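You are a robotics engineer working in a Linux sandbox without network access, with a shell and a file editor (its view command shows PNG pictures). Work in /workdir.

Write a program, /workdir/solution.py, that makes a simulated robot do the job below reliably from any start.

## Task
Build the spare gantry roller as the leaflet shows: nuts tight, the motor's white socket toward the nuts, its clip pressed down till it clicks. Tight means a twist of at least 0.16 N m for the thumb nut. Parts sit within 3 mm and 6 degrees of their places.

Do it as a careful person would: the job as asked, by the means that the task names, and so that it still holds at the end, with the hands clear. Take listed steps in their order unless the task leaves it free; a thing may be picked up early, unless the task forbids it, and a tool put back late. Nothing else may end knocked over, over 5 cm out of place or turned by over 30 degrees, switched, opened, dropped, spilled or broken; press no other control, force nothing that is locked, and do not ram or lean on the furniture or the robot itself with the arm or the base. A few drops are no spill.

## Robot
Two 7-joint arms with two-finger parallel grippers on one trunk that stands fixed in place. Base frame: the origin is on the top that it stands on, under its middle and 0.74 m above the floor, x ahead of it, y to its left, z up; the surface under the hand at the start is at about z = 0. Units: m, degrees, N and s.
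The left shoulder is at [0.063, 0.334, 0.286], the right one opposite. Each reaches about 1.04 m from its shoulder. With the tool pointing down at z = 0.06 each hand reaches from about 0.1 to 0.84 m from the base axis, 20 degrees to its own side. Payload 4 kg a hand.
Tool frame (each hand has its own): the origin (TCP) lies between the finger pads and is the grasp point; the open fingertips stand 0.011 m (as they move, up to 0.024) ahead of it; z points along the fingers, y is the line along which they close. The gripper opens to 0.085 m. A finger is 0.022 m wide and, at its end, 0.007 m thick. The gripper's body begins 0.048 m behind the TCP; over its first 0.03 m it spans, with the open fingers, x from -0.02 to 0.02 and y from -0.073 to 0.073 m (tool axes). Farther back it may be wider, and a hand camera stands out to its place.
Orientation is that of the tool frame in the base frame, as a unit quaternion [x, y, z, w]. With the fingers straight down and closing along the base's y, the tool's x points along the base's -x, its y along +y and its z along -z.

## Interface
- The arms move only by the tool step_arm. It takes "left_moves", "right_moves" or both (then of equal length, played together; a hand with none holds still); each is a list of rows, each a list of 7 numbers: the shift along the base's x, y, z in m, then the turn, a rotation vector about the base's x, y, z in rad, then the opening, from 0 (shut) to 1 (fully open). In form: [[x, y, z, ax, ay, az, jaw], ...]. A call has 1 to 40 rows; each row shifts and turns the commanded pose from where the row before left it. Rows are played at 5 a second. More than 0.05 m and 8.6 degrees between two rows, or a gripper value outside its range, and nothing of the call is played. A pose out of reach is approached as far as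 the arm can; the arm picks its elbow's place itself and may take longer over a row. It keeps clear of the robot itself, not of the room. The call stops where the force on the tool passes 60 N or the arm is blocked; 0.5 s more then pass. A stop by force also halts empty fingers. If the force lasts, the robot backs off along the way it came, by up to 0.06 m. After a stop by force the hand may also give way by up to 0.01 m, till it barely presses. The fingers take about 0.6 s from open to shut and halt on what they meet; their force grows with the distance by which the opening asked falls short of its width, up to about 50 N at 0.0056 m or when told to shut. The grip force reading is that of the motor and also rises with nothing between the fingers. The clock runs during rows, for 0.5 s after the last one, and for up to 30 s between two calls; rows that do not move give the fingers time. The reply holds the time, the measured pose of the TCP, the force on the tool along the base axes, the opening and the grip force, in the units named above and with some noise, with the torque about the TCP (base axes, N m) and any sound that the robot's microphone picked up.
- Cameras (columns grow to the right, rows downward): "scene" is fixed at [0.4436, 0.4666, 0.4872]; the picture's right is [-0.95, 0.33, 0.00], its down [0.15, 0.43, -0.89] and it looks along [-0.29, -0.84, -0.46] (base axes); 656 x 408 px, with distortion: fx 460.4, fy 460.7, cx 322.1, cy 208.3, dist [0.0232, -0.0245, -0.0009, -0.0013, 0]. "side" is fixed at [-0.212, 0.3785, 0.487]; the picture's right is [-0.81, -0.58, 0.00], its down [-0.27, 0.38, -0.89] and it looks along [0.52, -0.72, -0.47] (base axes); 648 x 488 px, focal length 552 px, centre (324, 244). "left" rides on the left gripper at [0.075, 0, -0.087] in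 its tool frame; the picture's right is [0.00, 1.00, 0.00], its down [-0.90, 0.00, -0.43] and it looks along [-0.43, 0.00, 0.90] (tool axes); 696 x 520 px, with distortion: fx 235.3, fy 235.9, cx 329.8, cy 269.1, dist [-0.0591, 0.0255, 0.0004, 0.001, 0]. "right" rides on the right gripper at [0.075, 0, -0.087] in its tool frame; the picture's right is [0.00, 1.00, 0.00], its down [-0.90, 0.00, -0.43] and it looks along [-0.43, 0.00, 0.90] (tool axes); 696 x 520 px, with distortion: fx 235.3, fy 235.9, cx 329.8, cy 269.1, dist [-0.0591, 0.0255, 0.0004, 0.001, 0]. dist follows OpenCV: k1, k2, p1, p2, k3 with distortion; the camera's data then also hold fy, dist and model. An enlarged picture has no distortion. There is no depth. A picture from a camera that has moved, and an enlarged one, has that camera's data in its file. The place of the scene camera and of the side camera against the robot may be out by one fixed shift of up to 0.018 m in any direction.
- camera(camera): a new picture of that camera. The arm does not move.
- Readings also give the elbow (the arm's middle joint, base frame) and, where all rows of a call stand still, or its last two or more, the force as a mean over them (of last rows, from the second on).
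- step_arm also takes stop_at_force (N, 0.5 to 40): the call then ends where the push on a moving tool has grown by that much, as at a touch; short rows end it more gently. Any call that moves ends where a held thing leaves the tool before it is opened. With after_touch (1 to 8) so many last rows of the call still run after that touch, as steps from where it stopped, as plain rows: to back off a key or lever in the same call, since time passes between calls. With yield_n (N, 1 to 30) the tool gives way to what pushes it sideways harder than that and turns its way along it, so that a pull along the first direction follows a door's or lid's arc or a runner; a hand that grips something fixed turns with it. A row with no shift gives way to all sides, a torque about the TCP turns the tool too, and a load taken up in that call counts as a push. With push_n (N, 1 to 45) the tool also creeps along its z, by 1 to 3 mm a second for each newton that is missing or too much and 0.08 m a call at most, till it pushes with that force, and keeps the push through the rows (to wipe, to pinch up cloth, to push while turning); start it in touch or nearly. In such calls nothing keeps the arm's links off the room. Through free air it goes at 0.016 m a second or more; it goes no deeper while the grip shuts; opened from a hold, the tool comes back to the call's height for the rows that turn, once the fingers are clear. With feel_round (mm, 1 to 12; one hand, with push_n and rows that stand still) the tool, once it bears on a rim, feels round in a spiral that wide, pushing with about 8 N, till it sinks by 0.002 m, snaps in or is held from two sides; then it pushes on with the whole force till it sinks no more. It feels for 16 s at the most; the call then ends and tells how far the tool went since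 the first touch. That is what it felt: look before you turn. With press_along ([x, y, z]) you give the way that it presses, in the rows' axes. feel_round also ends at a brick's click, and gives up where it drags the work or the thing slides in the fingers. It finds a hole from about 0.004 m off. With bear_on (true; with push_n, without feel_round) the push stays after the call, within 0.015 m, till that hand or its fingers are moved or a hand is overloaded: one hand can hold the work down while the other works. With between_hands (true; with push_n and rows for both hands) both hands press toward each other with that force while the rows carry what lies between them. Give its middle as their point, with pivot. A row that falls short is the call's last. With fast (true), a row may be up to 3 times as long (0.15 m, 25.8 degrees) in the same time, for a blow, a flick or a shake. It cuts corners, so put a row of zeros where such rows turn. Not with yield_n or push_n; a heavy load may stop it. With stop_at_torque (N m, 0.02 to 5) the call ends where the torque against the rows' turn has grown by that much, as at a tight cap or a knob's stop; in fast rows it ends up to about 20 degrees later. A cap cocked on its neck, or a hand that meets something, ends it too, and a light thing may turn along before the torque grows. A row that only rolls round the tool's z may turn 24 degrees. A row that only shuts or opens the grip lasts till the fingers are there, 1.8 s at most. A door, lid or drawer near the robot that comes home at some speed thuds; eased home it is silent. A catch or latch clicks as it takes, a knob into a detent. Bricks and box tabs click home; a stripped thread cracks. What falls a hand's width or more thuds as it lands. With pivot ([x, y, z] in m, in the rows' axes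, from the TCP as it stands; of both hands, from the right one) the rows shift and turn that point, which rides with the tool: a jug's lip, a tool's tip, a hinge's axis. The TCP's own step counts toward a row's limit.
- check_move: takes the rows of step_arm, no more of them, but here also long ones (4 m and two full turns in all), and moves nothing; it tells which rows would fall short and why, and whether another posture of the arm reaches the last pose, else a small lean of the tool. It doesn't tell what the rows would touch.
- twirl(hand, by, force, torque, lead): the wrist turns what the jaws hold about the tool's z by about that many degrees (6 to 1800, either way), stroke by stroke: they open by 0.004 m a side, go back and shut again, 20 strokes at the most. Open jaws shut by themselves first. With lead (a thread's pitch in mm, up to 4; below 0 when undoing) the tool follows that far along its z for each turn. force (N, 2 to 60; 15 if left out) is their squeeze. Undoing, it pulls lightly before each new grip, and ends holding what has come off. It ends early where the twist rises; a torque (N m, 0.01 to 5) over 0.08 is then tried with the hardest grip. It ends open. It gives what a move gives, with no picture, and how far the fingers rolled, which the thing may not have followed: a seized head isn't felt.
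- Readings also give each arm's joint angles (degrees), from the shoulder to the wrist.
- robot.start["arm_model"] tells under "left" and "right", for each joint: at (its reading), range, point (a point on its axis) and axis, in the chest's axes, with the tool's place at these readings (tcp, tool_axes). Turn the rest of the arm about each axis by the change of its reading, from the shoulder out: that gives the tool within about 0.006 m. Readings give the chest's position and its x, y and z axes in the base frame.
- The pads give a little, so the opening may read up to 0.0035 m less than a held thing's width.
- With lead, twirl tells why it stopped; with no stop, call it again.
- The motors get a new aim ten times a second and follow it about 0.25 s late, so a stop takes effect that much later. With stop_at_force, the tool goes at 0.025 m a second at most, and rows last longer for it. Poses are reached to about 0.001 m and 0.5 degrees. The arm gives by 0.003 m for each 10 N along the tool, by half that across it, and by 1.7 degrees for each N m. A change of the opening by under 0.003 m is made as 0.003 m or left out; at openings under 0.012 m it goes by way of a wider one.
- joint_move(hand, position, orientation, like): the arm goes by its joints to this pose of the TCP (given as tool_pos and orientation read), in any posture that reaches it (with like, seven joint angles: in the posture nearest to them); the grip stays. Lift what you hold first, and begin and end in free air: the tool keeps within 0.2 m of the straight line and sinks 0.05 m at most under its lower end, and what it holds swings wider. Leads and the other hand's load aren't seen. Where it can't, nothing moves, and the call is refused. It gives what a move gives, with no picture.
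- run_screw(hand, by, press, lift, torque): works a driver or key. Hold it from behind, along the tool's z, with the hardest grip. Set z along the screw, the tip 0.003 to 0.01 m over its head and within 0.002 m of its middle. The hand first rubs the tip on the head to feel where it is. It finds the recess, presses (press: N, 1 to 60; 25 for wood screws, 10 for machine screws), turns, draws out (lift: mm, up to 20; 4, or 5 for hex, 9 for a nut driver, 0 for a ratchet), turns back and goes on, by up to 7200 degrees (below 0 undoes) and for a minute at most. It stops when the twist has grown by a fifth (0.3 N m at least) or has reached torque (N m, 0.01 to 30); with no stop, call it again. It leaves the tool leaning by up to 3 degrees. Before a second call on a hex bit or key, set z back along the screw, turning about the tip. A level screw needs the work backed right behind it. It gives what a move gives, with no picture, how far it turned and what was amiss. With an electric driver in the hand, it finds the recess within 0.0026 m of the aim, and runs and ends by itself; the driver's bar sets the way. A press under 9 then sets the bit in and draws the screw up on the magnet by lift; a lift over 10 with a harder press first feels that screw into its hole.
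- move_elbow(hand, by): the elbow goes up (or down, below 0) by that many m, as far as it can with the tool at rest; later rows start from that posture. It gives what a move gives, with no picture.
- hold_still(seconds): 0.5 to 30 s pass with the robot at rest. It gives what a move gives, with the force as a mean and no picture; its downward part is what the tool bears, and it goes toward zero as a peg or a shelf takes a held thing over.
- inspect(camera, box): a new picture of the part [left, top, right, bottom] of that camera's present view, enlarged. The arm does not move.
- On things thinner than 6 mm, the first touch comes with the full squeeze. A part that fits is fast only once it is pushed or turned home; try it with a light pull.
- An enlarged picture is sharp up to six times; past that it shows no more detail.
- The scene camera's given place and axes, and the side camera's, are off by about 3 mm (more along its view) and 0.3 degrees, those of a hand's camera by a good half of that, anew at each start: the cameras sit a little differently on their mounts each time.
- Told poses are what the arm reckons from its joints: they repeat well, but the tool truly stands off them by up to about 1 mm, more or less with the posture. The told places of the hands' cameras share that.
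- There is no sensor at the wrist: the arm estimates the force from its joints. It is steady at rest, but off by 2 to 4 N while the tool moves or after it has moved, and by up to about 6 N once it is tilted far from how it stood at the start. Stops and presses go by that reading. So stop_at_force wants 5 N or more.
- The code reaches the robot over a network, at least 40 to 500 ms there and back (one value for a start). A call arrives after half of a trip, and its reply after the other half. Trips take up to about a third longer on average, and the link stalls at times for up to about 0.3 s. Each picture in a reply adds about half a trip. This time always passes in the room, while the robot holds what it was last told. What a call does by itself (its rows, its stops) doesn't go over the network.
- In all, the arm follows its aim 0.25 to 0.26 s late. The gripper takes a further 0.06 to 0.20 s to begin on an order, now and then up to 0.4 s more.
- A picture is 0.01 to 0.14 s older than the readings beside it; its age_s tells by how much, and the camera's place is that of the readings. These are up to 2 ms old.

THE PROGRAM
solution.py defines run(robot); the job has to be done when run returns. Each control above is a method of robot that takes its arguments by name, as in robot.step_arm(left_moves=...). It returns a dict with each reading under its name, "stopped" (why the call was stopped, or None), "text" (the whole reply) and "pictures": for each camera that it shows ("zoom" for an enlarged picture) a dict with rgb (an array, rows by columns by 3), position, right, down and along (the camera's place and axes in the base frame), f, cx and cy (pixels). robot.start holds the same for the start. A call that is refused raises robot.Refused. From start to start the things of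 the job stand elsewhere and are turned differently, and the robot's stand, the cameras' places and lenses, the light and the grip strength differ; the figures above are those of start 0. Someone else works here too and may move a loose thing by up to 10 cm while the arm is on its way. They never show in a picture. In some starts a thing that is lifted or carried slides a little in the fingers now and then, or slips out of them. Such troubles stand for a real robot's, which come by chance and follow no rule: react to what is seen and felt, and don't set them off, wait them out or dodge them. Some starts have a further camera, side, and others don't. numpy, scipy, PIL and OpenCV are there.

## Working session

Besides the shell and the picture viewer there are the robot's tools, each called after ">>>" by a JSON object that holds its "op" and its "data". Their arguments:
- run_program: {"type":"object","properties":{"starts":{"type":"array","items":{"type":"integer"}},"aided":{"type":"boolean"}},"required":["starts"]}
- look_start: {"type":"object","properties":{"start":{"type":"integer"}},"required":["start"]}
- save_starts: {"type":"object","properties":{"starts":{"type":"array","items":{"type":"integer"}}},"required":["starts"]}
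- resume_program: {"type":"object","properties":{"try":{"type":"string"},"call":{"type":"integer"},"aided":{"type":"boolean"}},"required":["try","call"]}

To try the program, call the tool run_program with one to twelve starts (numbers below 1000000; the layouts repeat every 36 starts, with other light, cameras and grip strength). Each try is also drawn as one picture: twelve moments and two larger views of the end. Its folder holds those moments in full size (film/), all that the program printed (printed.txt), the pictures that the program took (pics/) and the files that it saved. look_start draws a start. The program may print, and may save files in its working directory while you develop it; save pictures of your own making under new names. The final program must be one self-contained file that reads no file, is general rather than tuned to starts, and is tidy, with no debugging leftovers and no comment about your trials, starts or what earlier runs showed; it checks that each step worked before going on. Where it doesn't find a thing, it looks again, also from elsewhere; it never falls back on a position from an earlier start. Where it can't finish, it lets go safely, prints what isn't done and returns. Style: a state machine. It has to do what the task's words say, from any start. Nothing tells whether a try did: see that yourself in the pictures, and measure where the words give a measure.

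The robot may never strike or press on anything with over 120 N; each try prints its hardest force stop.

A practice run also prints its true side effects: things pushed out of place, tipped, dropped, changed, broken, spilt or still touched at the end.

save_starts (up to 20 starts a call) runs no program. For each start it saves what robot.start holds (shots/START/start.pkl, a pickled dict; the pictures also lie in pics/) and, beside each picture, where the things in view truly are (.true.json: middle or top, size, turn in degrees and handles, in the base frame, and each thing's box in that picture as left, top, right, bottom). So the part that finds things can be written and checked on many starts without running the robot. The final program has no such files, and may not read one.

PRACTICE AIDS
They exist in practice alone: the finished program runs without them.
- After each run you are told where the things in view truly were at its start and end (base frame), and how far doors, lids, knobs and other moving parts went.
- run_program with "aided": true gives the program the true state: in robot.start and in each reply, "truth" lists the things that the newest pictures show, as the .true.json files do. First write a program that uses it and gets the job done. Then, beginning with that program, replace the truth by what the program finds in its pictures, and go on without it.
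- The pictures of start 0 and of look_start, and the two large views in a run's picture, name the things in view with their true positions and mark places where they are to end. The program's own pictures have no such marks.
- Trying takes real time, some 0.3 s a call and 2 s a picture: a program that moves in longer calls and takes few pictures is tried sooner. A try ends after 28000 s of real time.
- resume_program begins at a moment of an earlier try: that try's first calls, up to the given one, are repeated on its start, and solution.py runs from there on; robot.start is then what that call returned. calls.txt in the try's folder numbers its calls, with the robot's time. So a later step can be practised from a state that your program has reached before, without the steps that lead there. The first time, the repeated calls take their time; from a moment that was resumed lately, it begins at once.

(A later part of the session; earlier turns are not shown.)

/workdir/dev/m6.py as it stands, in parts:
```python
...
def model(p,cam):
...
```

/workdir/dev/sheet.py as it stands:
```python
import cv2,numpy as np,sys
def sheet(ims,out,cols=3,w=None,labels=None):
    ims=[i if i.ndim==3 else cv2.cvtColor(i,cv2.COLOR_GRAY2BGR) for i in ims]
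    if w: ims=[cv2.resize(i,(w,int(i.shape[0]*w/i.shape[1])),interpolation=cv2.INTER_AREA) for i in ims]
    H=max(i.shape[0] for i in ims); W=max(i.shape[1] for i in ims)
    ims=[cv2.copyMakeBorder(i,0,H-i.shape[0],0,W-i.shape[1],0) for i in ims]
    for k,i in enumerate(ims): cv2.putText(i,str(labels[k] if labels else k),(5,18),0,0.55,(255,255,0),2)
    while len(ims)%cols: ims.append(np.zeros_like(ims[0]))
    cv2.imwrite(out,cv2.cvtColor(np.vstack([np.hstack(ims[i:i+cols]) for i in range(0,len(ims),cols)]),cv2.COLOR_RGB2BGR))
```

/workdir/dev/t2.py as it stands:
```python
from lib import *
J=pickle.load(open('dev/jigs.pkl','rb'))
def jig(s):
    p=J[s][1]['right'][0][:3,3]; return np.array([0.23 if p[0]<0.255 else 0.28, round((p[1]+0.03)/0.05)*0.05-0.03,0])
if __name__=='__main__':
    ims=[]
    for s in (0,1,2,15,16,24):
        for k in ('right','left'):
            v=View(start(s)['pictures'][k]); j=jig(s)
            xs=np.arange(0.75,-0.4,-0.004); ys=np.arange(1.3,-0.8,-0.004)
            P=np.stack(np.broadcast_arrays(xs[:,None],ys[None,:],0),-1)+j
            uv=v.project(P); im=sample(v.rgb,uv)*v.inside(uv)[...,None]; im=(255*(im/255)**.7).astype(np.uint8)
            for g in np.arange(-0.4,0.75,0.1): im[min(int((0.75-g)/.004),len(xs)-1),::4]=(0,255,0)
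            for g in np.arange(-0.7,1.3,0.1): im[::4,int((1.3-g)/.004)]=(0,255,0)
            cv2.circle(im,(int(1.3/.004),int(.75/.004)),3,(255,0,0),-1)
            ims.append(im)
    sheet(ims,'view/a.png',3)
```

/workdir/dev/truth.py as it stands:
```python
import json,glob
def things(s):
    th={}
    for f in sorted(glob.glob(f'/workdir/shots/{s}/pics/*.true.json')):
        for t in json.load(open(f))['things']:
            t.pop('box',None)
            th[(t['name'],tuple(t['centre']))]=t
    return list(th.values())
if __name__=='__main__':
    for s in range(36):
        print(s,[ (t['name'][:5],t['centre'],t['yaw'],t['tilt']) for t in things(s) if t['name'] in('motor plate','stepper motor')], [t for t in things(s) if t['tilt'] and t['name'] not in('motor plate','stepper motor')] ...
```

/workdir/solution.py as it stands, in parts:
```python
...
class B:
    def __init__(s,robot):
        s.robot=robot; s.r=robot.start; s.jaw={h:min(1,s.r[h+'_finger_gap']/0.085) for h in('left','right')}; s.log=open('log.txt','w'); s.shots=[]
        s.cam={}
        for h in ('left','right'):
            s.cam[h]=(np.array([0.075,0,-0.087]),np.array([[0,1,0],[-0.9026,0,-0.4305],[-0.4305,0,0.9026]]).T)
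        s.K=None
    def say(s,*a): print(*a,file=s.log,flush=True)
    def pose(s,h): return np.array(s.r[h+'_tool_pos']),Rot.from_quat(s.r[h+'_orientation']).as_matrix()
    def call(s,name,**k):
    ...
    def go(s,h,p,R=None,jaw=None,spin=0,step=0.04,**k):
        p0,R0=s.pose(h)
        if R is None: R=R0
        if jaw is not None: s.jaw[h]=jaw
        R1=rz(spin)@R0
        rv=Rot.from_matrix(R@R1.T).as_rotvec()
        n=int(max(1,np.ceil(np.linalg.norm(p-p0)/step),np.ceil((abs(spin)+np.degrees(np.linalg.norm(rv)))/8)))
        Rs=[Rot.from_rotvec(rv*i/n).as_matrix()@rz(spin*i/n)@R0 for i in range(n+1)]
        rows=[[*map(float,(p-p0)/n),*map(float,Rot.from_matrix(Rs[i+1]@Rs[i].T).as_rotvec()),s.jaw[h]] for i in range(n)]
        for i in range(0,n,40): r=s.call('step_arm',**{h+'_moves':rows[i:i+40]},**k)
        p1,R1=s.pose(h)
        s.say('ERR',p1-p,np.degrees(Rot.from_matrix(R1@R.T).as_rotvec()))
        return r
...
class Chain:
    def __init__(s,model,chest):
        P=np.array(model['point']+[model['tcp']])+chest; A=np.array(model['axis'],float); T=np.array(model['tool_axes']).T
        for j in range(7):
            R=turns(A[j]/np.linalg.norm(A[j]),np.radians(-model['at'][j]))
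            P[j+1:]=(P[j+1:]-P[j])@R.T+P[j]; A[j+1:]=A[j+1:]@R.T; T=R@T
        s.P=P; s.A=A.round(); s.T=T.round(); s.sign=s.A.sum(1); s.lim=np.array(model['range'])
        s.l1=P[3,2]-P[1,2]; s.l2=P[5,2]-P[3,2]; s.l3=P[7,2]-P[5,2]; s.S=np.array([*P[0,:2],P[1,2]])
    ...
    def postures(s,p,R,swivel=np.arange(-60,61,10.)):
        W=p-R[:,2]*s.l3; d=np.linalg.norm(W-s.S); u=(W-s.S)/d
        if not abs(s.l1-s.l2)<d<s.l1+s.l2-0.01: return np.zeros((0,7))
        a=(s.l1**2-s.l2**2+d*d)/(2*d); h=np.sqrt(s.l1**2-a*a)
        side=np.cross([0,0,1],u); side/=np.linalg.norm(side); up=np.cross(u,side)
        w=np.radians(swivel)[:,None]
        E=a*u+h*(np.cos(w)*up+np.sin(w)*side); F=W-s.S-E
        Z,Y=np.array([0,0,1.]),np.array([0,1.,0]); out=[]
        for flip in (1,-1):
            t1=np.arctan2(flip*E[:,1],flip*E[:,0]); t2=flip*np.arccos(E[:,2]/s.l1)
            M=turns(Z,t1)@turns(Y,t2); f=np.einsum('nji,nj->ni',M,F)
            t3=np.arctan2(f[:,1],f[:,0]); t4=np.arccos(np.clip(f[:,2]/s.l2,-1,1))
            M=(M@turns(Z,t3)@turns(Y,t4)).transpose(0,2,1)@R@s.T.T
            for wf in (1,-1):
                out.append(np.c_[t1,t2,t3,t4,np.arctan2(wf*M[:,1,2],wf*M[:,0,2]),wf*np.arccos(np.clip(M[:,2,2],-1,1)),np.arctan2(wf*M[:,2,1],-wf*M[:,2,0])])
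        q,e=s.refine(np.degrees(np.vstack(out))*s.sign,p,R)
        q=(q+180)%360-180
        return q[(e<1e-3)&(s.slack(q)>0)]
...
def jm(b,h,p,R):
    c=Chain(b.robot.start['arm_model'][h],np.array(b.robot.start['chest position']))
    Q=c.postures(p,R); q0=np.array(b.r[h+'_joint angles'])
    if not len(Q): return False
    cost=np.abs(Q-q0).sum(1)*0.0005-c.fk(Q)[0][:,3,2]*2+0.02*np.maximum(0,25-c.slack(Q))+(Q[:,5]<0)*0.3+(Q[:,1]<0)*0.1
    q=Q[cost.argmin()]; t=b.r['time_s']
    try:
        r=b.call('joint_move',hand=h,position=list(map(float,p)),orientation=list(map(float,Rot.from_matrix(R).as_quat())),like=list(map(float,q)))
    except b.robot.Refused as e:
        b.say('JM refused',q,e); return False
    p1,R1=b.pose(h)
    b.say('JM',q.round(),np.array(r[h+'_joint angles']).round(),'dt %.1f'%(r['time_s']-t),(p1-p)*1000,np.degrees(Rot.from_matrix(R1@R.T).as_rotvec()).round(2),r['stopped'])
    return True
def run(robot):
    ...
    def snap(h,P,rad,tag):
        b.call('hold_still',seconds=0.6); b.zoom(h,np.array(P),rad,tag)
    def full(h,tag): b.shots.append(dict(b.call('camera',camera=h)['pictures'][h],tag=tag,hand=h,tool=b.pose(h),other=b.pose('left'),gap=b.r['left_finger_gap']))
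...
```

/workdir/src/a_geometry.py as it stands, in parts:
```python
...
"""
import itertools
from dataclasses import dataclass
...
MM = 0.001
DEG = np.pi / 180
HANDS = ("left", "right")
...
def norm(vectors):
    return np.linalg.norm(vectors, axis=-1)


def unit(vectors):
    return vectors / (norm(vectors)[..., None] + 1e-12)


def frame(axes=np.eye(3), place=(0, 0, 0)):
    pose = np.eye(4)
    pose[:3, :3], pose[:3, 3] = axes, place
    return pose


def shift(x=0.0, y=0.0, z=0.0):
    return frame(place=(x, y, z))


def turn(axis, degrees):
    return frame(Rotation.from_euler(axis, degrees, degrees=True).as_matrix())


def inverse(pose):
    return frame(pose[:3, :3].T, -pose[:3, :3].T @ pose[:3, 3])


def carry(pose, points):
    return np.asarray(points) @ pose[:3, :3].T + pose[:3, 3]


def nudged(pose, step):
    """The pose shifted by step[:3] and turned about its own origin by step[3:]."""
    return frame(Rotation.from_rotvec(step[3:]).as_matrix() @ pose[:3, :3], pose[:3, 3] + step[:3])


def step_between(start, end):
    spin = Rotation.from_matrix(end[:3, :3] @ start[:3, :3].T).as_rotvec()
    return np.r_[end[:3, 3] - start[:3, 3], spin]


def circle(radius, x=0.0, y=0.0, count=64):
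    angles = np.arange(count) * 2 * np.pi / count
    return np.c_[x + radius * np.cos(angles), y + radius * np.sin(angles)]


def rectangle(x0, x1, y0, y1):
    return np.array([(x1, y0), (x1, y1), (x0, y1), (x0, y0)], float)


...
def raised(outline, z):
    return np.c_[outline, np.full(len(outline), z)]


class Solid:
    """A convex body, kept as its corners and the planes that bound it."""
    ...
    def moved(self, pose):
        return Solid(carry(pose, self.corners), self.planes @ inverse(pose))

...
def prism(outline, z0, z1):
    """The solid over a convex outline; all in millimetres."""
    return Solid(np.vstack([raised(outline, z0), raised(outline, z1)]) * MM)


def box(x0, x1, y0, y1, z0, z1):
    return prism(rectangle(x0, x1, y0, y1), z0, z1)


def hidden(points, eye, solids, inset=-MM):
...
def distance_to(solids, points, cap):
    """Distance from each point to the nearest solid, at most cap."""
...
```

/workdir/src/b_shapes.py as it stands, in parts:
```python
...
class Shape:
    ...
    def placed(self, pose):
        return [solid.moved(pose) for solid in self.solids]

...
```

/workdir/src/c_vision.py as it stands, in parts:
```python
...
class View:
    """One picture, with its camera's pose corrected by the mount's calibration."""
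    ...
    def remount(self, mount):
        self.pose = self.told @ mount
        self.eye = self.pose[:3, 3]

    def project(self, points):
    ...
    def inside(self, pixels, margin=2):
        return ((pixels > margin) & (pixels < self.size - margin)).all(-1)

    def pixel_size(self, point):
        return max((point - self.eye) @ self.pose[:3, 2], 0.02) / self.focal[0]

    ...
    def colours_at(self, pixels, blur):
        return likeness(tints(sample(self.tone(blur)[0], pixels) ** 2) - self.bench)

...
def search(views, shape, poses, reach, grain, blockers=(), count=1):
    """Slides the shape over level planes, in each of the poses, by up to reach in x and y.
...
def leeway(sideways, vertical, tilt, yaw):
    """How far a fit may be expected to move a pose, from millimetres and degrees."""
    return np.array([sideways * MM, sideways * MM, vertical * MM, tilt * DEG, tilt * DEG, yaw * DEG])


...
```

```bash
cd /workdir && cat > src/d_arms.py <<'E'


# ---------------------------------------------------------------- the robot

class Trouble(Exception):
    """A step did not work out."""


FULL_GAP = 0.0853
POINT_DOWN = np.diag([-1.0, 1, -1, 1])
STAR = unit(np.array([way for way in itertools.product((-1.0, 0, 1), repeat=3) if any(way)]))
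WRIST_BALLS = np.array(
    [(0, 0, z, 44) for z in (-112, -135, -160, -190, -220, -250, -280)] + [(-41, 0, z, 19) for z in (-86, -101, -116)]
    + [(81, 0, -97, 24), (55, 0, -100, 18)] + [(58, y, z, 27) for y in (-26, 0, 26) for z in (-140, -165)]) * MM


def fingertip(gap):
    """How far the fingertips stand ahead of the TCP."""
    return 0.011 + 0.93 * (np.sqrt(0.057 ** 2 - (gap / 2 - 0.005) ** 2) - 0.0429)


@functools.lru_cache(maxsize=None)
def gripper(gap_mm):
    """The gripper at an opening, in the tool frame: as solids and as balls (x, y, z, radius)."""
    inner, tip, link = gap_mm / 2, fingertip(gap_mm * MM) / MM, 62 + 11 * gap_mm / 85
    sections = np.array([(11, inner, inner + 7, tip), (11, inner, inner + 7, tip - 5),
                         (11, inner, inner + 12, tip - 7), (11, inner, inner + 18, tip - 34),
                         (15, inner + 2, inner + 28, tip - 42), (19, 8, link, -65), (19, 0, link, -90)])
    solids, balls = [box(-20, 20, -40, 40, -92, -48)], [WRIST_BALLS]
    for side, (lower, upper) in itertools.product((1, -1), zip(sections, sections[1:])):
        ends = [raised(rectangle(-half, half, y0, y1), z) * (1, side, 1) * MM for half, y0, y1, z in (lower, upper)]
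        solids.append(Solid(np.vstack(ends)))
        spacing, radius = (6, 0) if upper[3] > tip - 35 else (14, 2 * MM)
        for share in np.arange(0, 1, 1 / np.ceil((lower[3] - upper[3]) / spacing / 1.5)):
            corners = ends[0] + share * (ends[1] - ends[0])
            for a, b in zip(corners, np.roll(corners, 1, 0)):
                points = np.linspace(a, b, int(np.ceil(norm(b - a) / MM / spacing)), endpoint=False)
                balls.append(raised(points, radius))
    return solids, np.vstack(balls)


def rod(start, end, radius):
    return Solid(np.vstack([start + radius * STAR, end + radius * STAR]))


def turns(axis, angles):
    skew = np.cross(np.eye(3), axis)
    angles = np.asarray(angles)[..., None, None]
    return np.eye(3) + np.sin(angles) * skew + (1 - np.cos(angles)) * (skew @ skew)


class Arm:
    """The kinematics of one arm. Joint angles are in degrees, one posture to a row."""

    def __init__(self, model, chest):
        points = np.array([*model["point"], model["tcp"]]) + chest
        axes, tool = unit(np.array(model["axis"], float)), np.array(model["tool_axes"]).T
        for j, angle in enumerate(model["at"]):
            back = turns(axes[j], -angle * DEG)
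            points[j + 1:] = (points[j + 1:] - points[j]) @ back.T + points[j]
            axes[j + 1:] = axes[j + 1:] @ back.T
            tool = back @ tool
        self.points, self.axes, self.tool = points, axes.round(), tool.round()
        self.limits = np.array(model["range"])
        self.shoulder = np.array([*points[0, :2], points[1, 2]])
        self.upper, self.fore, self.wrist = np.diff(points[1::2, 2])

    def chain(self, joints):
        """The joints' places with the TCP last, the joints' axes, and the tool's axes."""
        joints = np.atleast_2d(joints) * DEG
        spin, places, axes = np.eye(3), [np.tile(self.points[0], (len(joints), 1))], []
        for j in range(7):
            spin = spin @ turns(self.axes[j], joints[:, j])
            axes.append(spin @ self.axes[j])
            places.append(places[-1] + spin @ (self.points[j + 1] - self.points[j]))
        return np.stack(places, 1), np.stack(axes, 1), spin @ self.tool

    def tool_pose(self, joints):
        places, _, tools = self.chain(joints)
        return frame(tools[0], places[0, 7])

    def solve(self, joints, pose):
        """The postures nearest to the given ones that reach the pose, and whether they do."""
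        for _ in range(5):
            places, axes, tools = self.chain(joints)
            spin = Rotation.from_matrix(pose[:3, :3] @ tools.transpose(0, 2, 1)).as_rotvec()
            error = np.c_[pose[:3, 3] - places[:, 7], spin]
            rates = np.concatenate([np.cross(axes, places[:, 7:] - places[:, :7]), axes], 2)
            normal = rates.transpose(0, 2, 1) @ rates + 1e-5 * np.eye(6)
            joints = joints + (rates @ np.linalg.solve(normal, error[..., None]))[..., 0] / DEG
        return joints, norm(error) < 2e-3

    def postures(self, pose, swivels=np.arange(-60, 61, 12.0)):
        """Elbow-up postures for the pose, and how far each swings the elbow aside."""
        span = pose[:3, 3] - pose[:3, 2] * self.wrist - self.shoulder
        length, along = norm(span), unit(span)
        if not self.upper - self.fore + 0.01 < length < self.upper + self.fore - 0.012:
            return np.zeros((0, 7)), np.zeros(0)
        ahead = (self.upper ** 2 - self.fore ** 2 + length ** 2) / (2 * length)
        side = unit(np.cross((0, 0, 1), along))
        aside = np.outer(np.cos(swivels * DEG), np.cross(along, side)) + np.outer(np.sin(swivels * DEG), side)
        elbows = np.tile(ahead * along + np.sqrt(self.upper ** 2 - ahead ** 2) * aside, (2, 1))
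        lean = np.repeat((1, -1), len(swivels))
        y_axis, z_axis = np.eye(3)[1:]
        first = np.arctan2(lean * elbows[:, 1], lean * elbows[:, 0])
        second = lean * np.arccos(np.clip(elbows[:, 2] / self.upper, -1, 1))
        spin = turns(z_axis, first) @ turns(y_axis, second)
        fore = np.einsum("nji,nj->ni", spin, span - elbows)
        third, fourth = np.arctan2(fore[:, 1], fore[:, 0]), np.arccos(np.clip(fore[:, 2] / self.fore, -1, 1))
        rest = (spin @ turns(z_axis, third) @ turns(y_axis, fourth)).transpose(0, 2, 1) @ pose[:3, :3] @ self.tool.T
        joints = np.c_[first, second, third, fourth, np.arctan2(rest[:, 1, 2], rest[:, 0, 2]),
                       np.arccos(np.clip(rest[:, 2, 2], -1, 1)), np.arctan2(rest[:, 2, 1], -rest[:, 2, 0])]
        joints, reached = self.solve(joints / DEG * self.axes.sum(1), pose)
        keep = reached & (self.slack(joints) > 1.5) & (abs(joints[:, 2]) < 120)
        return joints[keep], abs(np.tile(swivels, 2))[keep]

    def slack(self, joints):
        return np.minimum(joints - self.limits[:, 0], self.limits[:, 1] - joints).min(-1)

    def balls(self, joints, tool_balls):
        """Centres and radii of balls that cover the links and the given balls of the tool."""
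        places, _, tools = self.chain(joints)
        links = [places[:, a] + share * (places[:, b] - places[:, a])
                 for a, b, shares in ((1, 3, (0.45, 0.6, 0.75, 0.88, 1)), (3, 5, (0.17, 0.34, 0.5, 0.67, 0.84, 1)))
                 for share in shares]
        held = tool_balls[:, :3] @ tools.transpose(0, 2, 1) + places[:, 7:]
        radii = np.r_[0.06, 0.06, 0.064, 0.07, 0.075, 0.07, 0.06, 0.055, 0.055, 0.06, 0.062, tool_balls[:, 3]]
        return np.concatenate([np.stack(links, 1), held], 1), radii

    def solids(self, joints):
        places, _, tools = self.chain(joints)
        shoulder, elbow, wrist, tcp = places[0, 1::2]
        ahead, camera = tools[0, :, 2], tools[0, :, 0]
        return [rod(shoulder, elbow, 0.066), rod(elbow, wrist, 0.06), rod(wrist, tcp - 0.1 * ahead, 0.05),
                rod(tcp - 0.15 * ahead + 0.03 * camera, tcp - 0.04 * ahead, 0.075)]


class Link:
    """The line to the robot, with its latest readings."""

    def __init__(self, robot):
        self.robot, self.readings = robot, dict(robot.start)

    def call(self, control, **arguments):
        try:
            reply = getattr(self.robot, control)(**arguments)
        except self.robot.Refused as refusal:
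            raise Trouble(f"{control} was refused: {refusal}") from refusal
        self.readings.update(reply)
        return reply


class Hand:
    """One arm with its gripper and its camera."""

    def __init__(self, name, link):
        self.name, self.link = name, link
        start = link.robot.start
        self.arm = Arm(start["arm_model"][name], np.array(start["chest position"]))
        self.jaw = min(1.0, self.gap / FULL_GAP)
        self.first_view = View(start["pictures"][name], blockers=self.solids())
        self.camera = inverse(self.pose) @ self.first_view.told
        self.mount, self.calibrated = np.eye(4), False

    def reading(self, name):
        return np.array(self.link.readings[f"{self.name}_{name}"], float)

    @property
    def pose(self):
        return frame(Rotation.from_quat(self.reading("orientation")).as_matrix(), self.reading("tool_pos"))

    @property
    def joints(self):
        return self.reading("joint angles")

    @property
    def gap(self):
        return float(self.reading("finger_gap"))

    def solids(self, pose=None, gap=None):
        parts = gripper(round((self.gap if gap is None else gap) / MM))[0]
        return [solid.moved(self.pose if pose is None else pose) for solid in parts]

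    def rows(self, start, goal, pace):
        step = step_between(start, goal)
        count = int(np.ceil(max(norm(step[:3]) / pace, norm(step[3:]) / (5 * DEG), 1)))
        return [[*map(float, step / count), self.jaw]] * count

    def play(self, rows, **options):
        """Plays rows; returns the first reply that tells of a stop, or else the last."""
        for first in range(0, len(rows), 40):
            reply = self.link.call("step_arm", **{self.name + "_moves": rows[first:first + 40]}, **options)
            if reply["stopped"]:
                break
        return reply

    def still(self, count):
        return [[0.0] * 6 + [self.jaw]] * count

    def move(self, *legs, **options):
        """Moves straight through (pose, metres per row) legs and lets the arm settle."""
        poses = [self.pose] + [pose for pose, _ in legs]
        rows = [row for start, (goal, pace) in zip(poses, legs) for row in self.rows(start, goal, pace)]
        return self.play(rows + self.still(2), **options)

    def set_gap(self, gap):
        self.jaw = float(np.clip(gap / FULL_GAP, 0, 1))
        return self.play(self.still(3))

    def swing(self, pose, joints):
        reply = self.link.call("joint_move", hand=self.name, position=pose[:3, 3].tolist(), like=joints.tolist(),
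                               orientation=Rotation.from_matrix(pose[:3, :3]).as_quat().tolist())
        if reply["stopped"]:
            raise Trouble(f"the {self.name} arm was stopped: {reply['stopped']}")

    def settle(self):
        self.link.call("hold_still", seconds=0.5)

    def viewpoint(self, pose):
        """The camera as it would stand at a pose of the tool, for planning a picture."""
        view = copy.copy(self.first_view)
        view.told = pose @ self.camera
        view.remount(self.mount)
        return view

    def window(self, points):
        """The box, shaped like the picture and at least a sixth of it, that holds the points."""
        view = self.viewpoint(self.pose)
        pixels = view.project(points)
        half = view.size * np.clip((np.ptp(pixels, axis=0) / view.size).max(), 1 / 6, 1) / 2
        middle = np.clip((pixels.min(0) + pixels.max(0)) / 2, half, view.size - half)
        return np.r_[middle - half, middle + half]

    def picture(self, window=None, blockers=()):
        if window is None:
            picture = self.link.call("camera", camera=self.name)["pictures"][self.name]
        else:
            corners = [int(round(value)) for value in window]
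            picture = self.link.call("inspect", camera=self.name, box=corners)["pictures"]["zoom"]
        return View(picture, self.mount, self.first_view.bench, [*self.solids(), *blockers])
E
sed -i 's/^import itertools/import copy\nimport functools\nimport itertools/' src/a_geometry.py
cat > src/e_planning.py <<'E'


# ---------------------------------------------------------------- the room and the ways through it

MAST = [prism(circle(53, count=12), 0, 42), prism(circle(47, count=12), 42, 88), box(-112, 73, -28, 28, 85, 115),
        Solid(np.vstack([raised(rectangle(-10, 28, -16, 16), 110), raised(rectangle(-230, -180, -16, 16), 900)]) * MM)]
ARM_BASES = [solid for y in (330, -330) for solid in (
    prism(circle(47, 60, y, 12), 0, 235), prism(circle(64, 60, y, 12), 235, 338), box(2, 30, y - 25, y + 25, 0, 100))]
NEXT_WORKPLACE = box(170, 600, 560, 1300, 0, 300)
STEEPEST = np.cos(52 * DEG)


@dataclass(eq=False)
class Part:
    shape: Shape
    pose: np.ndarray
    score: float = 1.0
    seated: bool = False
    failures: int = 0

    def solids(self):
        return self.shape.placed(self.pose)


class Room:
    """What the arms must keep clear of."""

    def __init__(self):
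        self.jig = None
        self.furniture, self.walls, self.parts = [], [], []
        self.clutter = None

    def tall_things(self):
        return MAST + ARM_BASES + self.furniture

    def small_things(self, without=None):
        solids = [] if self.jig is None else JIG.placed(self.jig)
        return solids + [solid for part in self.parts if part is not without for solid in part.solids()]

    def gauge(self, without=None, extra=(), cap=0.04):
        """A function that gives the least clearance in each row of a set of balls."""
        tall, small = self.tall_things() + self.walls + list(extra), self.small_things(without)

        def clearance(centres, radii):
            points, sizes = centres.reshape(-1, 3), np.broadcast_to(radii, centres.shape[:-1]).ravel()
            free = distance_to(tall, points, cap + radii.max()) - sizes - 0.003
            low = np.flatnonzero(points[:, 2] - sizes < 0.125 + cap)
            if len(low):
                reach = cap + sizes[low].max()
                near = distance_to(small, points[low], reach)
                if self.clutter is not None:
                    near = np.minimum(near, self.clutter.query(points[low], distance_upper_bound=reach)[0] - 0.002)
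                free[low] = np.minimum(free[low], near - sizes[low])
            return np.minimum(free, cap).reshape(centres.shape[:-1]).min(-1)

        return clearance


@dataclass
class Reach:
    """A way to bring the tool to a pose: by the joints to the hover, then straight on."""
    tool: np.ndarray
    hover: np.ndarray
    joints: np.ndarray
    cost: float


def travel_time(start, end):
    return abs(np.asarray(end) - start).max(-1) / 20 + abs(np.asarray(end) - start).sum(-1) / 200


def outline_balls(shape, pose):
    points = np.vstack([shape.rims[::3, :3], *(solid.corners[::2] for solid in shape.solids)])
    return raised(carry(pose, points), 0)


class Planner:
    """Chooses postures and routes, and keeps the idle arm out of the way. Costs are in seconds."""

    def __init__(self, room, hands):
        self.room, self.hands = room, hands
        self.dice = np.random.default_rng(0)

    def other(self, hand):
        return next(other for other in self.hands if other is not hand)

    def hand_cost(self, clearance, tool, hover, balls):
        """The cost of the tool's straight way from the hover; infinite where it would touch."""
        way = hover[:3, 3] - tool[:3, 3]
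        centres = carry(tool, balls[:, :3])
        if (centres[:, 2] - balls[:, 3] * 1.1).min() < 0.5 * MM:
            return np.inf
        free = clearance(centres + np.array([0, 0.15, 0.35, 0.65, 1])[:, None, None] * way, balls[:, 3]).min()
        return np.inf if free < 0.7 * MM else 6 * max(0.0, 1 - free / 0.012) + 25 * max(0.0, 1 - free / 0.004) ** 2

    def reach(self, hand, clearance, tool, hover, cost=0.0):
        """The arm's best posture for a straight way between hover and tool, or None."""
        arm = hand.arm
        low, swivel = arm.postures(tool)
        if not len(low):
            return None
        high, reached = arm.solve(low, hover)
        slack = np.minimum(arm.slack(low), arm.slack(high))
        free = clearance(*arm.balls(np.vstack([low, high]), WRIST_BALLS[3:7])).reshape(2, -1).min(0)
        costs = swivel / 25 + np.maximum(0, 14 - slack) ** 2 / 12 + 12 * (1 - free / 0.04) ** 2
        costs[~reached | (slack < 1.5) | (free < 0.002)] = np.inf
        best = (costs + 0.3 * travel_time(hand.joints, high)).argmin()
        return Reach(tool, hover, high[best], cost + costs[best]) if np.isfinite(costs[best]) else None

    def passable(self, hand, clearance, balls, start, end):
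        """Whether the joints' straight way is one the robot takes, and clear of everything."""
        places = hand.arm.chain(np.linspace(start, end, 12))[0][:, 7]
        line = unit(places[-1] - places[0])
        along = np.clip((places - places[0]) @ line, 0, norm(places[-1] - places[0]))
        if norm(places - places[0] - np.outer(along, line)).max() > 0.18:
            return False
        if places[:, 2].min() < places[[0, -1], 2].min() - 0.04:
            return False
        count = int(max(norm(np.diff(places, axis=0)).sum() / 0.012, abs(end - start).max() / 6)) + 3
        centres, radii = hand.arm.balls(np.linspace(start, end, count), balls)
        free = np.minimum(clearance(centres, radii), (centres[..., 2] - radii).min(1))
        steps = np.arange(count)
        wanted = np.minimum(free[0] + 0.002 * steps, free[-1] + 0.002 * steps[::-1]) - 0.002
        return bool((free >= np.minimum(wanted, 0.014)).all())

    def route(self, hand, goal, clearance, balls):
        """Postures that lead from the present one to the goal, or None."""
        arm, start = hand.arm, hand.joints

        def passable(a, b):
            return self.passable(hand, clearance, balls, a, b)

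        def lifted(joints, rise):
            above, reached = arm.solve(joints[None], shift(z=rise) @ arm.tool_pose(joints))
            return [above[0]] if reached[0] and arm.slack(above[0]) > 2 else []

        if passable(start, goal):
            return [goal]
        outward, inward = [[start]], [[goal]]
        for rise in (0.04, 0.1, 0.18):
            outward += [[start, via] for via in lifted(start, rise) if passable(start, via)]
            inward += [[via, goal] for via in lifted(goal, rise) if passable(via, goal)]
            for out, back in sorted(itertools.product(outward, inward), key=lambda pair: len(pair[0] + pair[1])):
                if len(out + back) > 2 and passable(out[-1], back[0]):
                    return out[1:] + back
        vias = (start + goal) / 2 + self.dice.normal(size=(600, 7)) * self.dice.uniform(5, 35, (600, 1))
        vias = vias[arm.slack(vias) > 4]
        vias = vias[(arm.chain(vias)[0][:, 7, 2] > 0.15) & (clearance(*arm.balls(vias, balls[::4])) > 0.025)]
        for via in vias[np.argsort(travel_time(start, vias) + travel_time(goal, vias))][:60]:
            out = next((out for out in outward if passable(out[-1], via)), None)
            back = out and next((back for back in inward if passable(via, back[0])), None)
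            if back:
                return out[1:] + [via] + back
        return None

    def follow(self, hand, route, last_pose=None):
        for joints in route[:-1]:
            hand.swing(hand.arm.tool_pose(joints), joints)
        hand.swing(hand.arm.tool_pose(route[-1]) if last_pose is None else last_pose, route[-1])

    def make_way(self, idle, busy, postures, margin):
        """Parks the idle arm where the busy one, in all those postures, stays a margin off."""
        centres, radii = busy.arm.balls(postures, gripper(85)[1][::12])
        swept = cKDTree(centres.reshape(-1, 3))
        balls = gripper(85)[1]

        def room_left(joints):
            own, sizes = idle.arm.balls(joints, balls[::12])
            return (swept.query(own[:, 1:])[0] - sizes[1:]).min(1) - radii.max()

        if room_left(idle.joints)[0] > margin:
            return
        spread = self.dice.uniform(0.3, 1.3, (1500, 1)) * (45, 35, 20, 30, 15, 20, 0)
        spots = idle.joints + self.dice.normal(size=(1500, 7)) * spread
        places = idle.arm.chain(spots)[0]
        spots = spots[(idle.arm.slack(spots) > 12) & (places[:, 3:, 2].min(1) > 0.3) & (places[:, 3:, 0].min(1) > -0.1)]
        spots = spots[self.room.gauge(cap=0.06)(*idle.arm.balls(spots, balls[::12])) > 0.04]
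        costs = travel_time(idle.joints, spots) - 60 * np.minimum(room_left(spots), margin + 0.12)
        clearance = self.room.gauge(extra=busy.arm.solids(busy.joints))
        for spot in spots[np.argsort(costs)][:8]:
            route = self.route(idle, spot, clearance, balls)
            if route:
                self.follow(idle, route)
                return

    def travel(self, hand, reach, load=None, grip=None, later=()):
        """Brings the hand to the reach's hover; load is the part that it holds."""
        balls = gripper(round(hand.gap / MM))[1]
        if load is not None:
            balls = np.vstack([balls, outline_balls(load.shape, inverse(grip))])
        idle = self.other(hand)
        low = hand.arm.solve(reach.joints[None], reach.tool)[0]
        stops = [hand.joints, reach.joints, low[0], *later]
        postures = np.vstack([np.linspace(a, b, 8) for a, b in zip(stops, stops[1:])])
        for margin in (0.02, 0.1):
            self.make_way(idle, hand, postures, margin)
            route = self.route(hand, reach.joints, self.room.gauge(load, idle.arm.solids(idle.joints)), balls)
            if route:
                self.follow(hand, route, reach.hover)
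                return
        raise Trouble(f"no clear route for the {hand.name} arm")
E
cat > src/f_bench.py <<'E'


# ---------------------------------------------------------------- finding things on the bench

STOCK = {PLATE: 1, MOTOR: 1, CLIP: 1, WHEEL: 3, NUT: 3, IDLER: 2, SPACER: 6}
ROUND = (WHEEL, NUT, IDLER, SPACER)
WORK_AREA = np.array([(-0.34, -0.6), (0.38, 0.54)])     # in the jig's frame
ON_SIDE = turn("y", -90)
RESTS = {
    PLATE: [shift(z=8.8 * MM)],
    MOTOR: [shift(z=28 * MM)] + [shift(z=20.9 * MM) @ ON_SIDE @ turn("z", roll) for roll in (180, 90, -90)],
    CLIP: [shift(z=9.9 * MM) @ ON_SIDE],
    WHEEL: [shift(z=7 * MM)],
    NUT: [shift(z=9 * MM)],
    IDLER: [shift(z=6 * MM)],
    SPACER: [shift(z=5 * MM)],
}


def grid(low, high, spacing):
    xs, ys = (np.arange(a, b, spacing) for a, b in zip(low, high))
    return np.stack(np.broadcast_arrays(xs[:, None], ys[None, :], 0.0), -1)


def sees(view, points, blockers=()):
    result = view.inside(view.project(points)) & ((points - view.eye) @ view.pose[:3, 2] > 0)
    result[result] = ~hidden(points[result], view.eye, [*view.blockers, *blockers])
    return result


def bench_shows(view, points, blockers=()):
    """For each point: whether the view sees it, and whether bare bench shows behind it."""
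    seen = sees(view, points, blockers)
    return seen, seen & (view.colours_at(view.project(points), 1)[..., TABLE] > 0.5)


def find_jig(views):
    headings = [shift(0.35) @ turn("z", yaw) for yaw in range(-30, 31, 6)]
    fits = [fit([view], JIG, pose, leeway(10, 0.1, 0.1, 5), (8, 5, 3, 2))
            for _, pose in search(views, JIG, headings, (0.3, 0.7), 4 * MM, count=2) for view in views]
    best = max(fits, key=lambda found: found.score)
    return best.pose if best.score > 0.45 else None


def find_leaflet(views, jig):
    """The leaflet's solid; if it does not show, one that covers all the space beyond the jig."""
    headings = [jig @ shift(0.22) @ turn("z", yaw) for yaw in range(-16, 17, 2)]
    score, pose = search(views, LEAFLET, headings, (0.12, 0.2), 4 * MM)[0]
    if score * len(views) < 0.6:
        return box(140, 460, -320, 320, 0, 290).moved(jig)
    return LEAFLET.placed(fit(views, LEAFLET, pose, leeway(4, 0.1, 0.1, 2), (6, 4, 3)).pose)[0]


def find_walls(views, jig):
    """Walls stand where the bench is seen to end, beyond the jig and to its right."""
    cells = grid((-0.3, -1.0), (0.9, 0.6), 0.006)
    bare = np.any([bench_shows(view, carry(jig, cells))[1] for view in views], axis=0)
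    pieces, _ = ndimage.label(ndimage.binary_opening(bare, iterations=3))
    bench = cells[pieces == np.bincount(pieces[pieces > 0], minlength=2).argmax()] / MM
    far, right = bench[:, 0].max(initial=300), bench[:, 1].min(initial=-300)
    return [box(far, far + 500, -2000, 2000, 0, 2000).moved(jig), box(-1500, 1500, right - 500, right, 0, 2000).moved(jig)]


def map_clutter(views, room):
    """Points that fill whatever stands on the bench besides the known things."""
    cells = carry(room.jig, grid(*(WORK_AREA + [(0, 0), (0, 0.1)]), 0.004))
    known = room.tall_things() + room.small_things()

    def carve(points):
        seen, bare = np.any([bench_shows(view, points, known) for view in views], axis=0)
        return seen, ~bare

    seen, covered = carve(cells + (0, 0, 0.002))
    loose = distance_to(known + room.walls, cells.reshape(-1, 3) + (0, 0, 0.002), 0.01).reshape(seen.shape) > 0.003
    footprint = ndimage.binary_opening(seen & covered & loose, np.ones((2, 2)))
    footprint = ndimage.binary_dilation(footprint, iterations=4, mask=covered & loose)
    column, points = cells[footprint], []
    for height in np.arange(0.002, 0.07, 0.005):
        column = column[carve(column + (0, 0, height))[1]]
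        if not len(column):
            break
        points.append(column + (0, 0, height))
    return cKDTree(np.vstack(points)) if points else None


def is_upright(pose):
    return abs(pose[2, 2]) > 0.8


def pin_down(views, shape, guess, reach, blockers=(), yaws=(0,)):
    """The best fit of a part that lies within reach of the guess, about as the guess has it."""
    size = views[0].pixel_size(guess[:3, 3])
    grain = max(shape.pitch * MM / 3, size)
    poses = [nudged(guess, np.array([0, 0, 0, 0, 0, yaw * DEG])) for yaw in yaws]
    pose = search(views, shape, poses, reach, grain, blockers)[0][1]
    if shape is not PLATE:
        return fit(views, shape, pose, leeway(3, 0.3, 0.3, 6), np.array([2, 1.2, 0.7]) * grain / MM, blockers)
    leans = [(0, 0, 0, 0), (0.012, 0, 0, 0)] + [(0.011, *way, 0) for way in circle(10 * DEG, count=6)]
    sight = (pose[:3, 3] - views[0].eye) / (pose[2, 3] - views[0].eye[2])
    starts = [nudged(pose, np.r_[lean[0] * sight, lean[1:]]) for lean in leans]
    rough = [fit(views, shape, start, leeway(8, 8, 8, 8), (6, 4, 2.5, 1.5), blockers) for start in starts]
    best = max(rough, key=lambda found: found.score)
    return fit(views, shape, best.pose, leeway(5, 5, 5, 5), (1.5, 1, 0.7), blockers)


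def recognise(view, shapes, room):
    """The parts of these shapes that the view shows lying loose in the work area."""
    cells = carry(room.jig, grid(*WORK_AREA, 0.02)).reshape(-1, 3)
    cells = cells[sees(view, cells)]
    if not len(cells):
        return []
    middle, reach = (cells.min(0) + cells.max(0)) / 2, np.ptp(cells[:, :2], axis=0) / 2 + 0.01
    blockers = [solid for part in room.parts if part.seated for solid in part.solids()]
    barred = room.tall_things() + room.walls + JIG.placed(room.jig)[:1]
    parts = []
    for shape in shapes:
        fits = []
        for rest in RESTS[shape]:
            symmetric = shape in ROUND and is_upright(rest)
            poses = [shift(*middle) @ turn("z", yaw) @ rest for yaw in range(0, 1 if symmetric else 360, 10)]
            grain = (1 if shape in ROUND else 2) * MM
            for score, pose in search([view], shape, poses, reach, grain, blockers, STOCK[shape] + 2):
                if score > 0.3 and distance_to(barred, pose[None, :3, 3], 0.01)[0] > 0:
                    yaws = (0,) if symmetric else [base + yaw for base in range(0, 360, 90 if shape is MOTOR else 360)
                                                   for yaw in (-6, -3, 0, 3, 6)]
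                    fits.append(pin_down([view], shape, pose, 4 * grain, blockers, yaws))
        for found in fits:
            if found.score > 0.4:
                parts = merged(parts, Part(shape, found.pose, found.score))
        if shape not in (IDLER, SPACER):
            blockers = blockers + [solid for part in parts if part.shape is shape for solid in part.solids()]
    return parts


def overlap(part, other):
    middles = [np.mean([solid.middle for solid in each.solids()], axis=0) for each in (part, other)]
    reach = max(min(solid.radius for solid in each.shape.solids[:1]) for each in (part, other))
    return norm((middles[0] - middles[1])[:2]) < min(0.9 * reach, 0.03)


def merged(parts, new):
    """The list with the new sighting added, unless a better one stands in the same place."""
    rivals = [part for part in parts if overlap(part, new)]
    if any(part.seated or part.score >= new.score for part in rivals):
        return parts
    return [part for part in parts if part not in rivals] + [new]
E
cat > src/g_job.py <<'E'


# ---------------------------------------------------------------- the job

class Job:
    def __init__(self, robot):
        self.link = Link(robot)
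        self.hands = [Hand(name, self.link) for name in HANDS]
        self.room = Room()
        self.planner = Planner(self.room, self.hands)
        self.hand = None
        self.overviews = []

    # -- looking

    def picture(self, hand, points=None, window=None):
        idle = self.planner.other(hand)
        window = window if points is None else hand.window(points)
        return hand.picture(window, self.room.tall_things() + idle.arm.solids(idle.joints))

    def cheapest(self, options, tries=12):
        """Of (cost, hand, pose) options for a look, the best that an arm can take up."""
        clearance, balls, found = self.room.gauge(), gripper(85)[1], []
        for cost, hand, pose in sorted(options, key=lambda option: option[0]):
            if clearance(carry(pose, balls[None, :, :3]), balls[:, 3])[0] > 0.02:
                reach = self.planner.reach(hand, clearance, pose, pose, cost)
                if reach:
                    found.append((reach.cost + travel_time(hand.joints, reach.joints), hand, reach))
            if len(found) == tries:
                break
        if not found:
            raise Trouble("no place to look from")
        return min(found, key=lambda option: option[0])[1:]

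    def calibrate(self, hand):
        """Finds how the hand's camera really sits, from looks at the jig with the wrist turned."""
        corners = carry(self.room.jig, raised(rectangle(-0.092, 0.096, -0.095, 0.095), 0.012))
        seated = [solid for part in self.room.parts if part.seated for solid in part.solids()]
        sightings, used = [], []
        hand.set_gap(FULL_GAP)
        for height in (0.2, 0.17, 0.2, 0.24, 0.17):
            poses = [self.room.jig @ shift(z=height) @ turn("z", yaw) @ POINT_DOWN for yaw in range(0, 360, 20)]
            fresh = [pose for pose in poses if all(pose[:3, 0] @ before < 0.55 for before in used)]
            reach = self.cheapest([(0, hand, pose) for pose in fresh or poses], 18)[1]
            self.planner.travel(hand, reach)
            used.append(reach.tool[:3, 0])
            hand.settle()
            view = self.picture(hand, corners)
            guess = search([view], JIG, [self.room.jig], 0.025, 1.5 * MM, seated)[0][1]
            found = fit([view], JIG, guess, leeway(5, 5, 0.5, 2), (4, 2.5, 1.5, 1, 0.6), seated)
            if found.score > 0.45:
                sightings.append((view.told, inverse(view.pose) @ found.pose))
            if len(sightings) == 3:
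                break
        else:
            raise Trouble(f"the {hand.name} camera does not make out the jig")

        def unpack(values):
            return nudged(np.eye(4), values[:6]), shift(*values[6:8]) @ self.room.jig @ turn("z", values[8] / DEG)

        def misfit(values):
            mount, jig = unpack(values)
            errors = [step_between(jig, told @ mount @ seen) / leeway(0.3, 0.3, 0.1, 0.1) for told, seen in sightings]
            return np.concatenate([*errors, values[:6] / leeway(3, 3, 0.25, 0.25)])

        hand.mount, self.room.jig = unpack(least_squares(misfit, np.zeros(9), x_scale=MM).x)
        hand.calibrated = True

    def missing(self):
        return [shape for shape, count in STOCK.items() if sum(part.shape is shape for part in self.room.parts) < count]

    def look_around(self, cells, weights, height=0.35):
        """Looks from the place that shows most of the weighted cells; lowers the weights of those seen."""
        def shown(view, blockers):
            steep = norm((cells - view.eye)[:, :2]) < 0.8 * view.eye[2]
            return steep & sees(view, cells, blockers)

        options = []
        for place in carry(self.room.jig, grid((-0.2, -0.42), (0.21, 0.43), 0.1)).reshape(-1, 3):
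            for yaw, hand in itertools.product(range(0, 360, 45), self.hands):
                pose = shift(*place[:2], height) @ turn("z", yaw) @ POINT_DOWN
                view = hand.viewpoint(pose)
                view.blockers = hand.solids(pose, FULL_GAP)[-4:] + hand.solids(pose, FULL_GAP)[4:7]
                options.append((weights[shown(view, self.room.tall_things())].sum(), hand, pose))
        most = max(option[0] for option in options)
        hand, reach = self.cheapest([(40 * (1 - gain / most) + 10 * (not hand.calibrated) + 3 * (hand is not self.hand),
                                      hand, pose) for gain, hand, pose in options], 30)
        self.take_up(hand)
        self.planner.travel(hand, reach)
        hand.settle()
        whole = self.picture(hand)
        self.overviews.append(whole)
        visible, pixels, first_gain = shown(whole, ()), whole.project(cells), None
        half = whole.size / 6
        middles = np.stack(np.meshgrid(*np.linspace(half, whole.size - half, 13).T), -1).reshape(-1, 2)
        covers = (abs(pixels - middles[:, None]) < 0.85 * half).all(2) & visible
        for _ in range(4):
            gains = covers @ weights
            best = gains.argmax()
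            first_gain = first_gain or gains[best]
            if gains[best] <= 0.3 * first_gain:
                break
            view = self.picture(hand, window=np.r_[middles[best] - half, middles[best] + half])
            self.overviews.append(view)
            for part in recognise(view, STOCK, self.room):
                self.room.parts = merged(self.room.parts, part)
            weights[covers[best]] *= 0.1

    def take_up(self, hand):
        self.hand = hand
        if not hand.calibrated:
            self.calibrate(hand)
        if hand.gap < FULL_GAP - 0.004:
            hand.set_gap(FULL_GAP)

    def bench_cells(self):
        cells = carry(self.room.jig, grid(*WORK_AREA, 0.03)).reshape(-1, 3)
        return cells[distance_to(self.room.tall_things() + self.room.walls, cells + (0, 0, 0.005), 0.02) > 0.005]

    # -- states

    def orient(self):
        room = self.room
        near = [hand.first_view for hand in self.hands]
        fixed = [View(picture) for name, picture in self.link.robot.start["pictures"].items() if name not in HANDS]
        room.jig = find_jig(near + fixed)
        room.furniture = [find_leaflet(near, room.jig), NEXT_WORKPLACE.moved(room.jig)]
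        room.walls = find_walls(near, room.jig)
        return self.survey

    def survey(self):
        cells = self.bench_cells()
        weights = np.exp(-((carry(inverse(self.room.jig), cells)[:, :2] / (0.4, 0.6)) ** 2).sum(1))
        for station in range(8):
            if station >= 3 and not self.missing():
                break
            self.look_around(cells, weights)
        self.room.clutter = map_clutter(self.overviews, self.room)
        return None


def run(robot):
    state = Job(robot).orient
    while state:
        state = state()
E
cat > dev/hooks.py <<'E'


# DEV HOOKS
import pickle as _pk, time as _tm, traceback as _tb
np.set_printoptions(precision=4, suppress=True, linewidth=200)
_LOG = []
def say(*a):
    if not _LOG: _LOG.append(open('log.txt', 'w'))
    print(*a, file=_LOG[0], flush=True)
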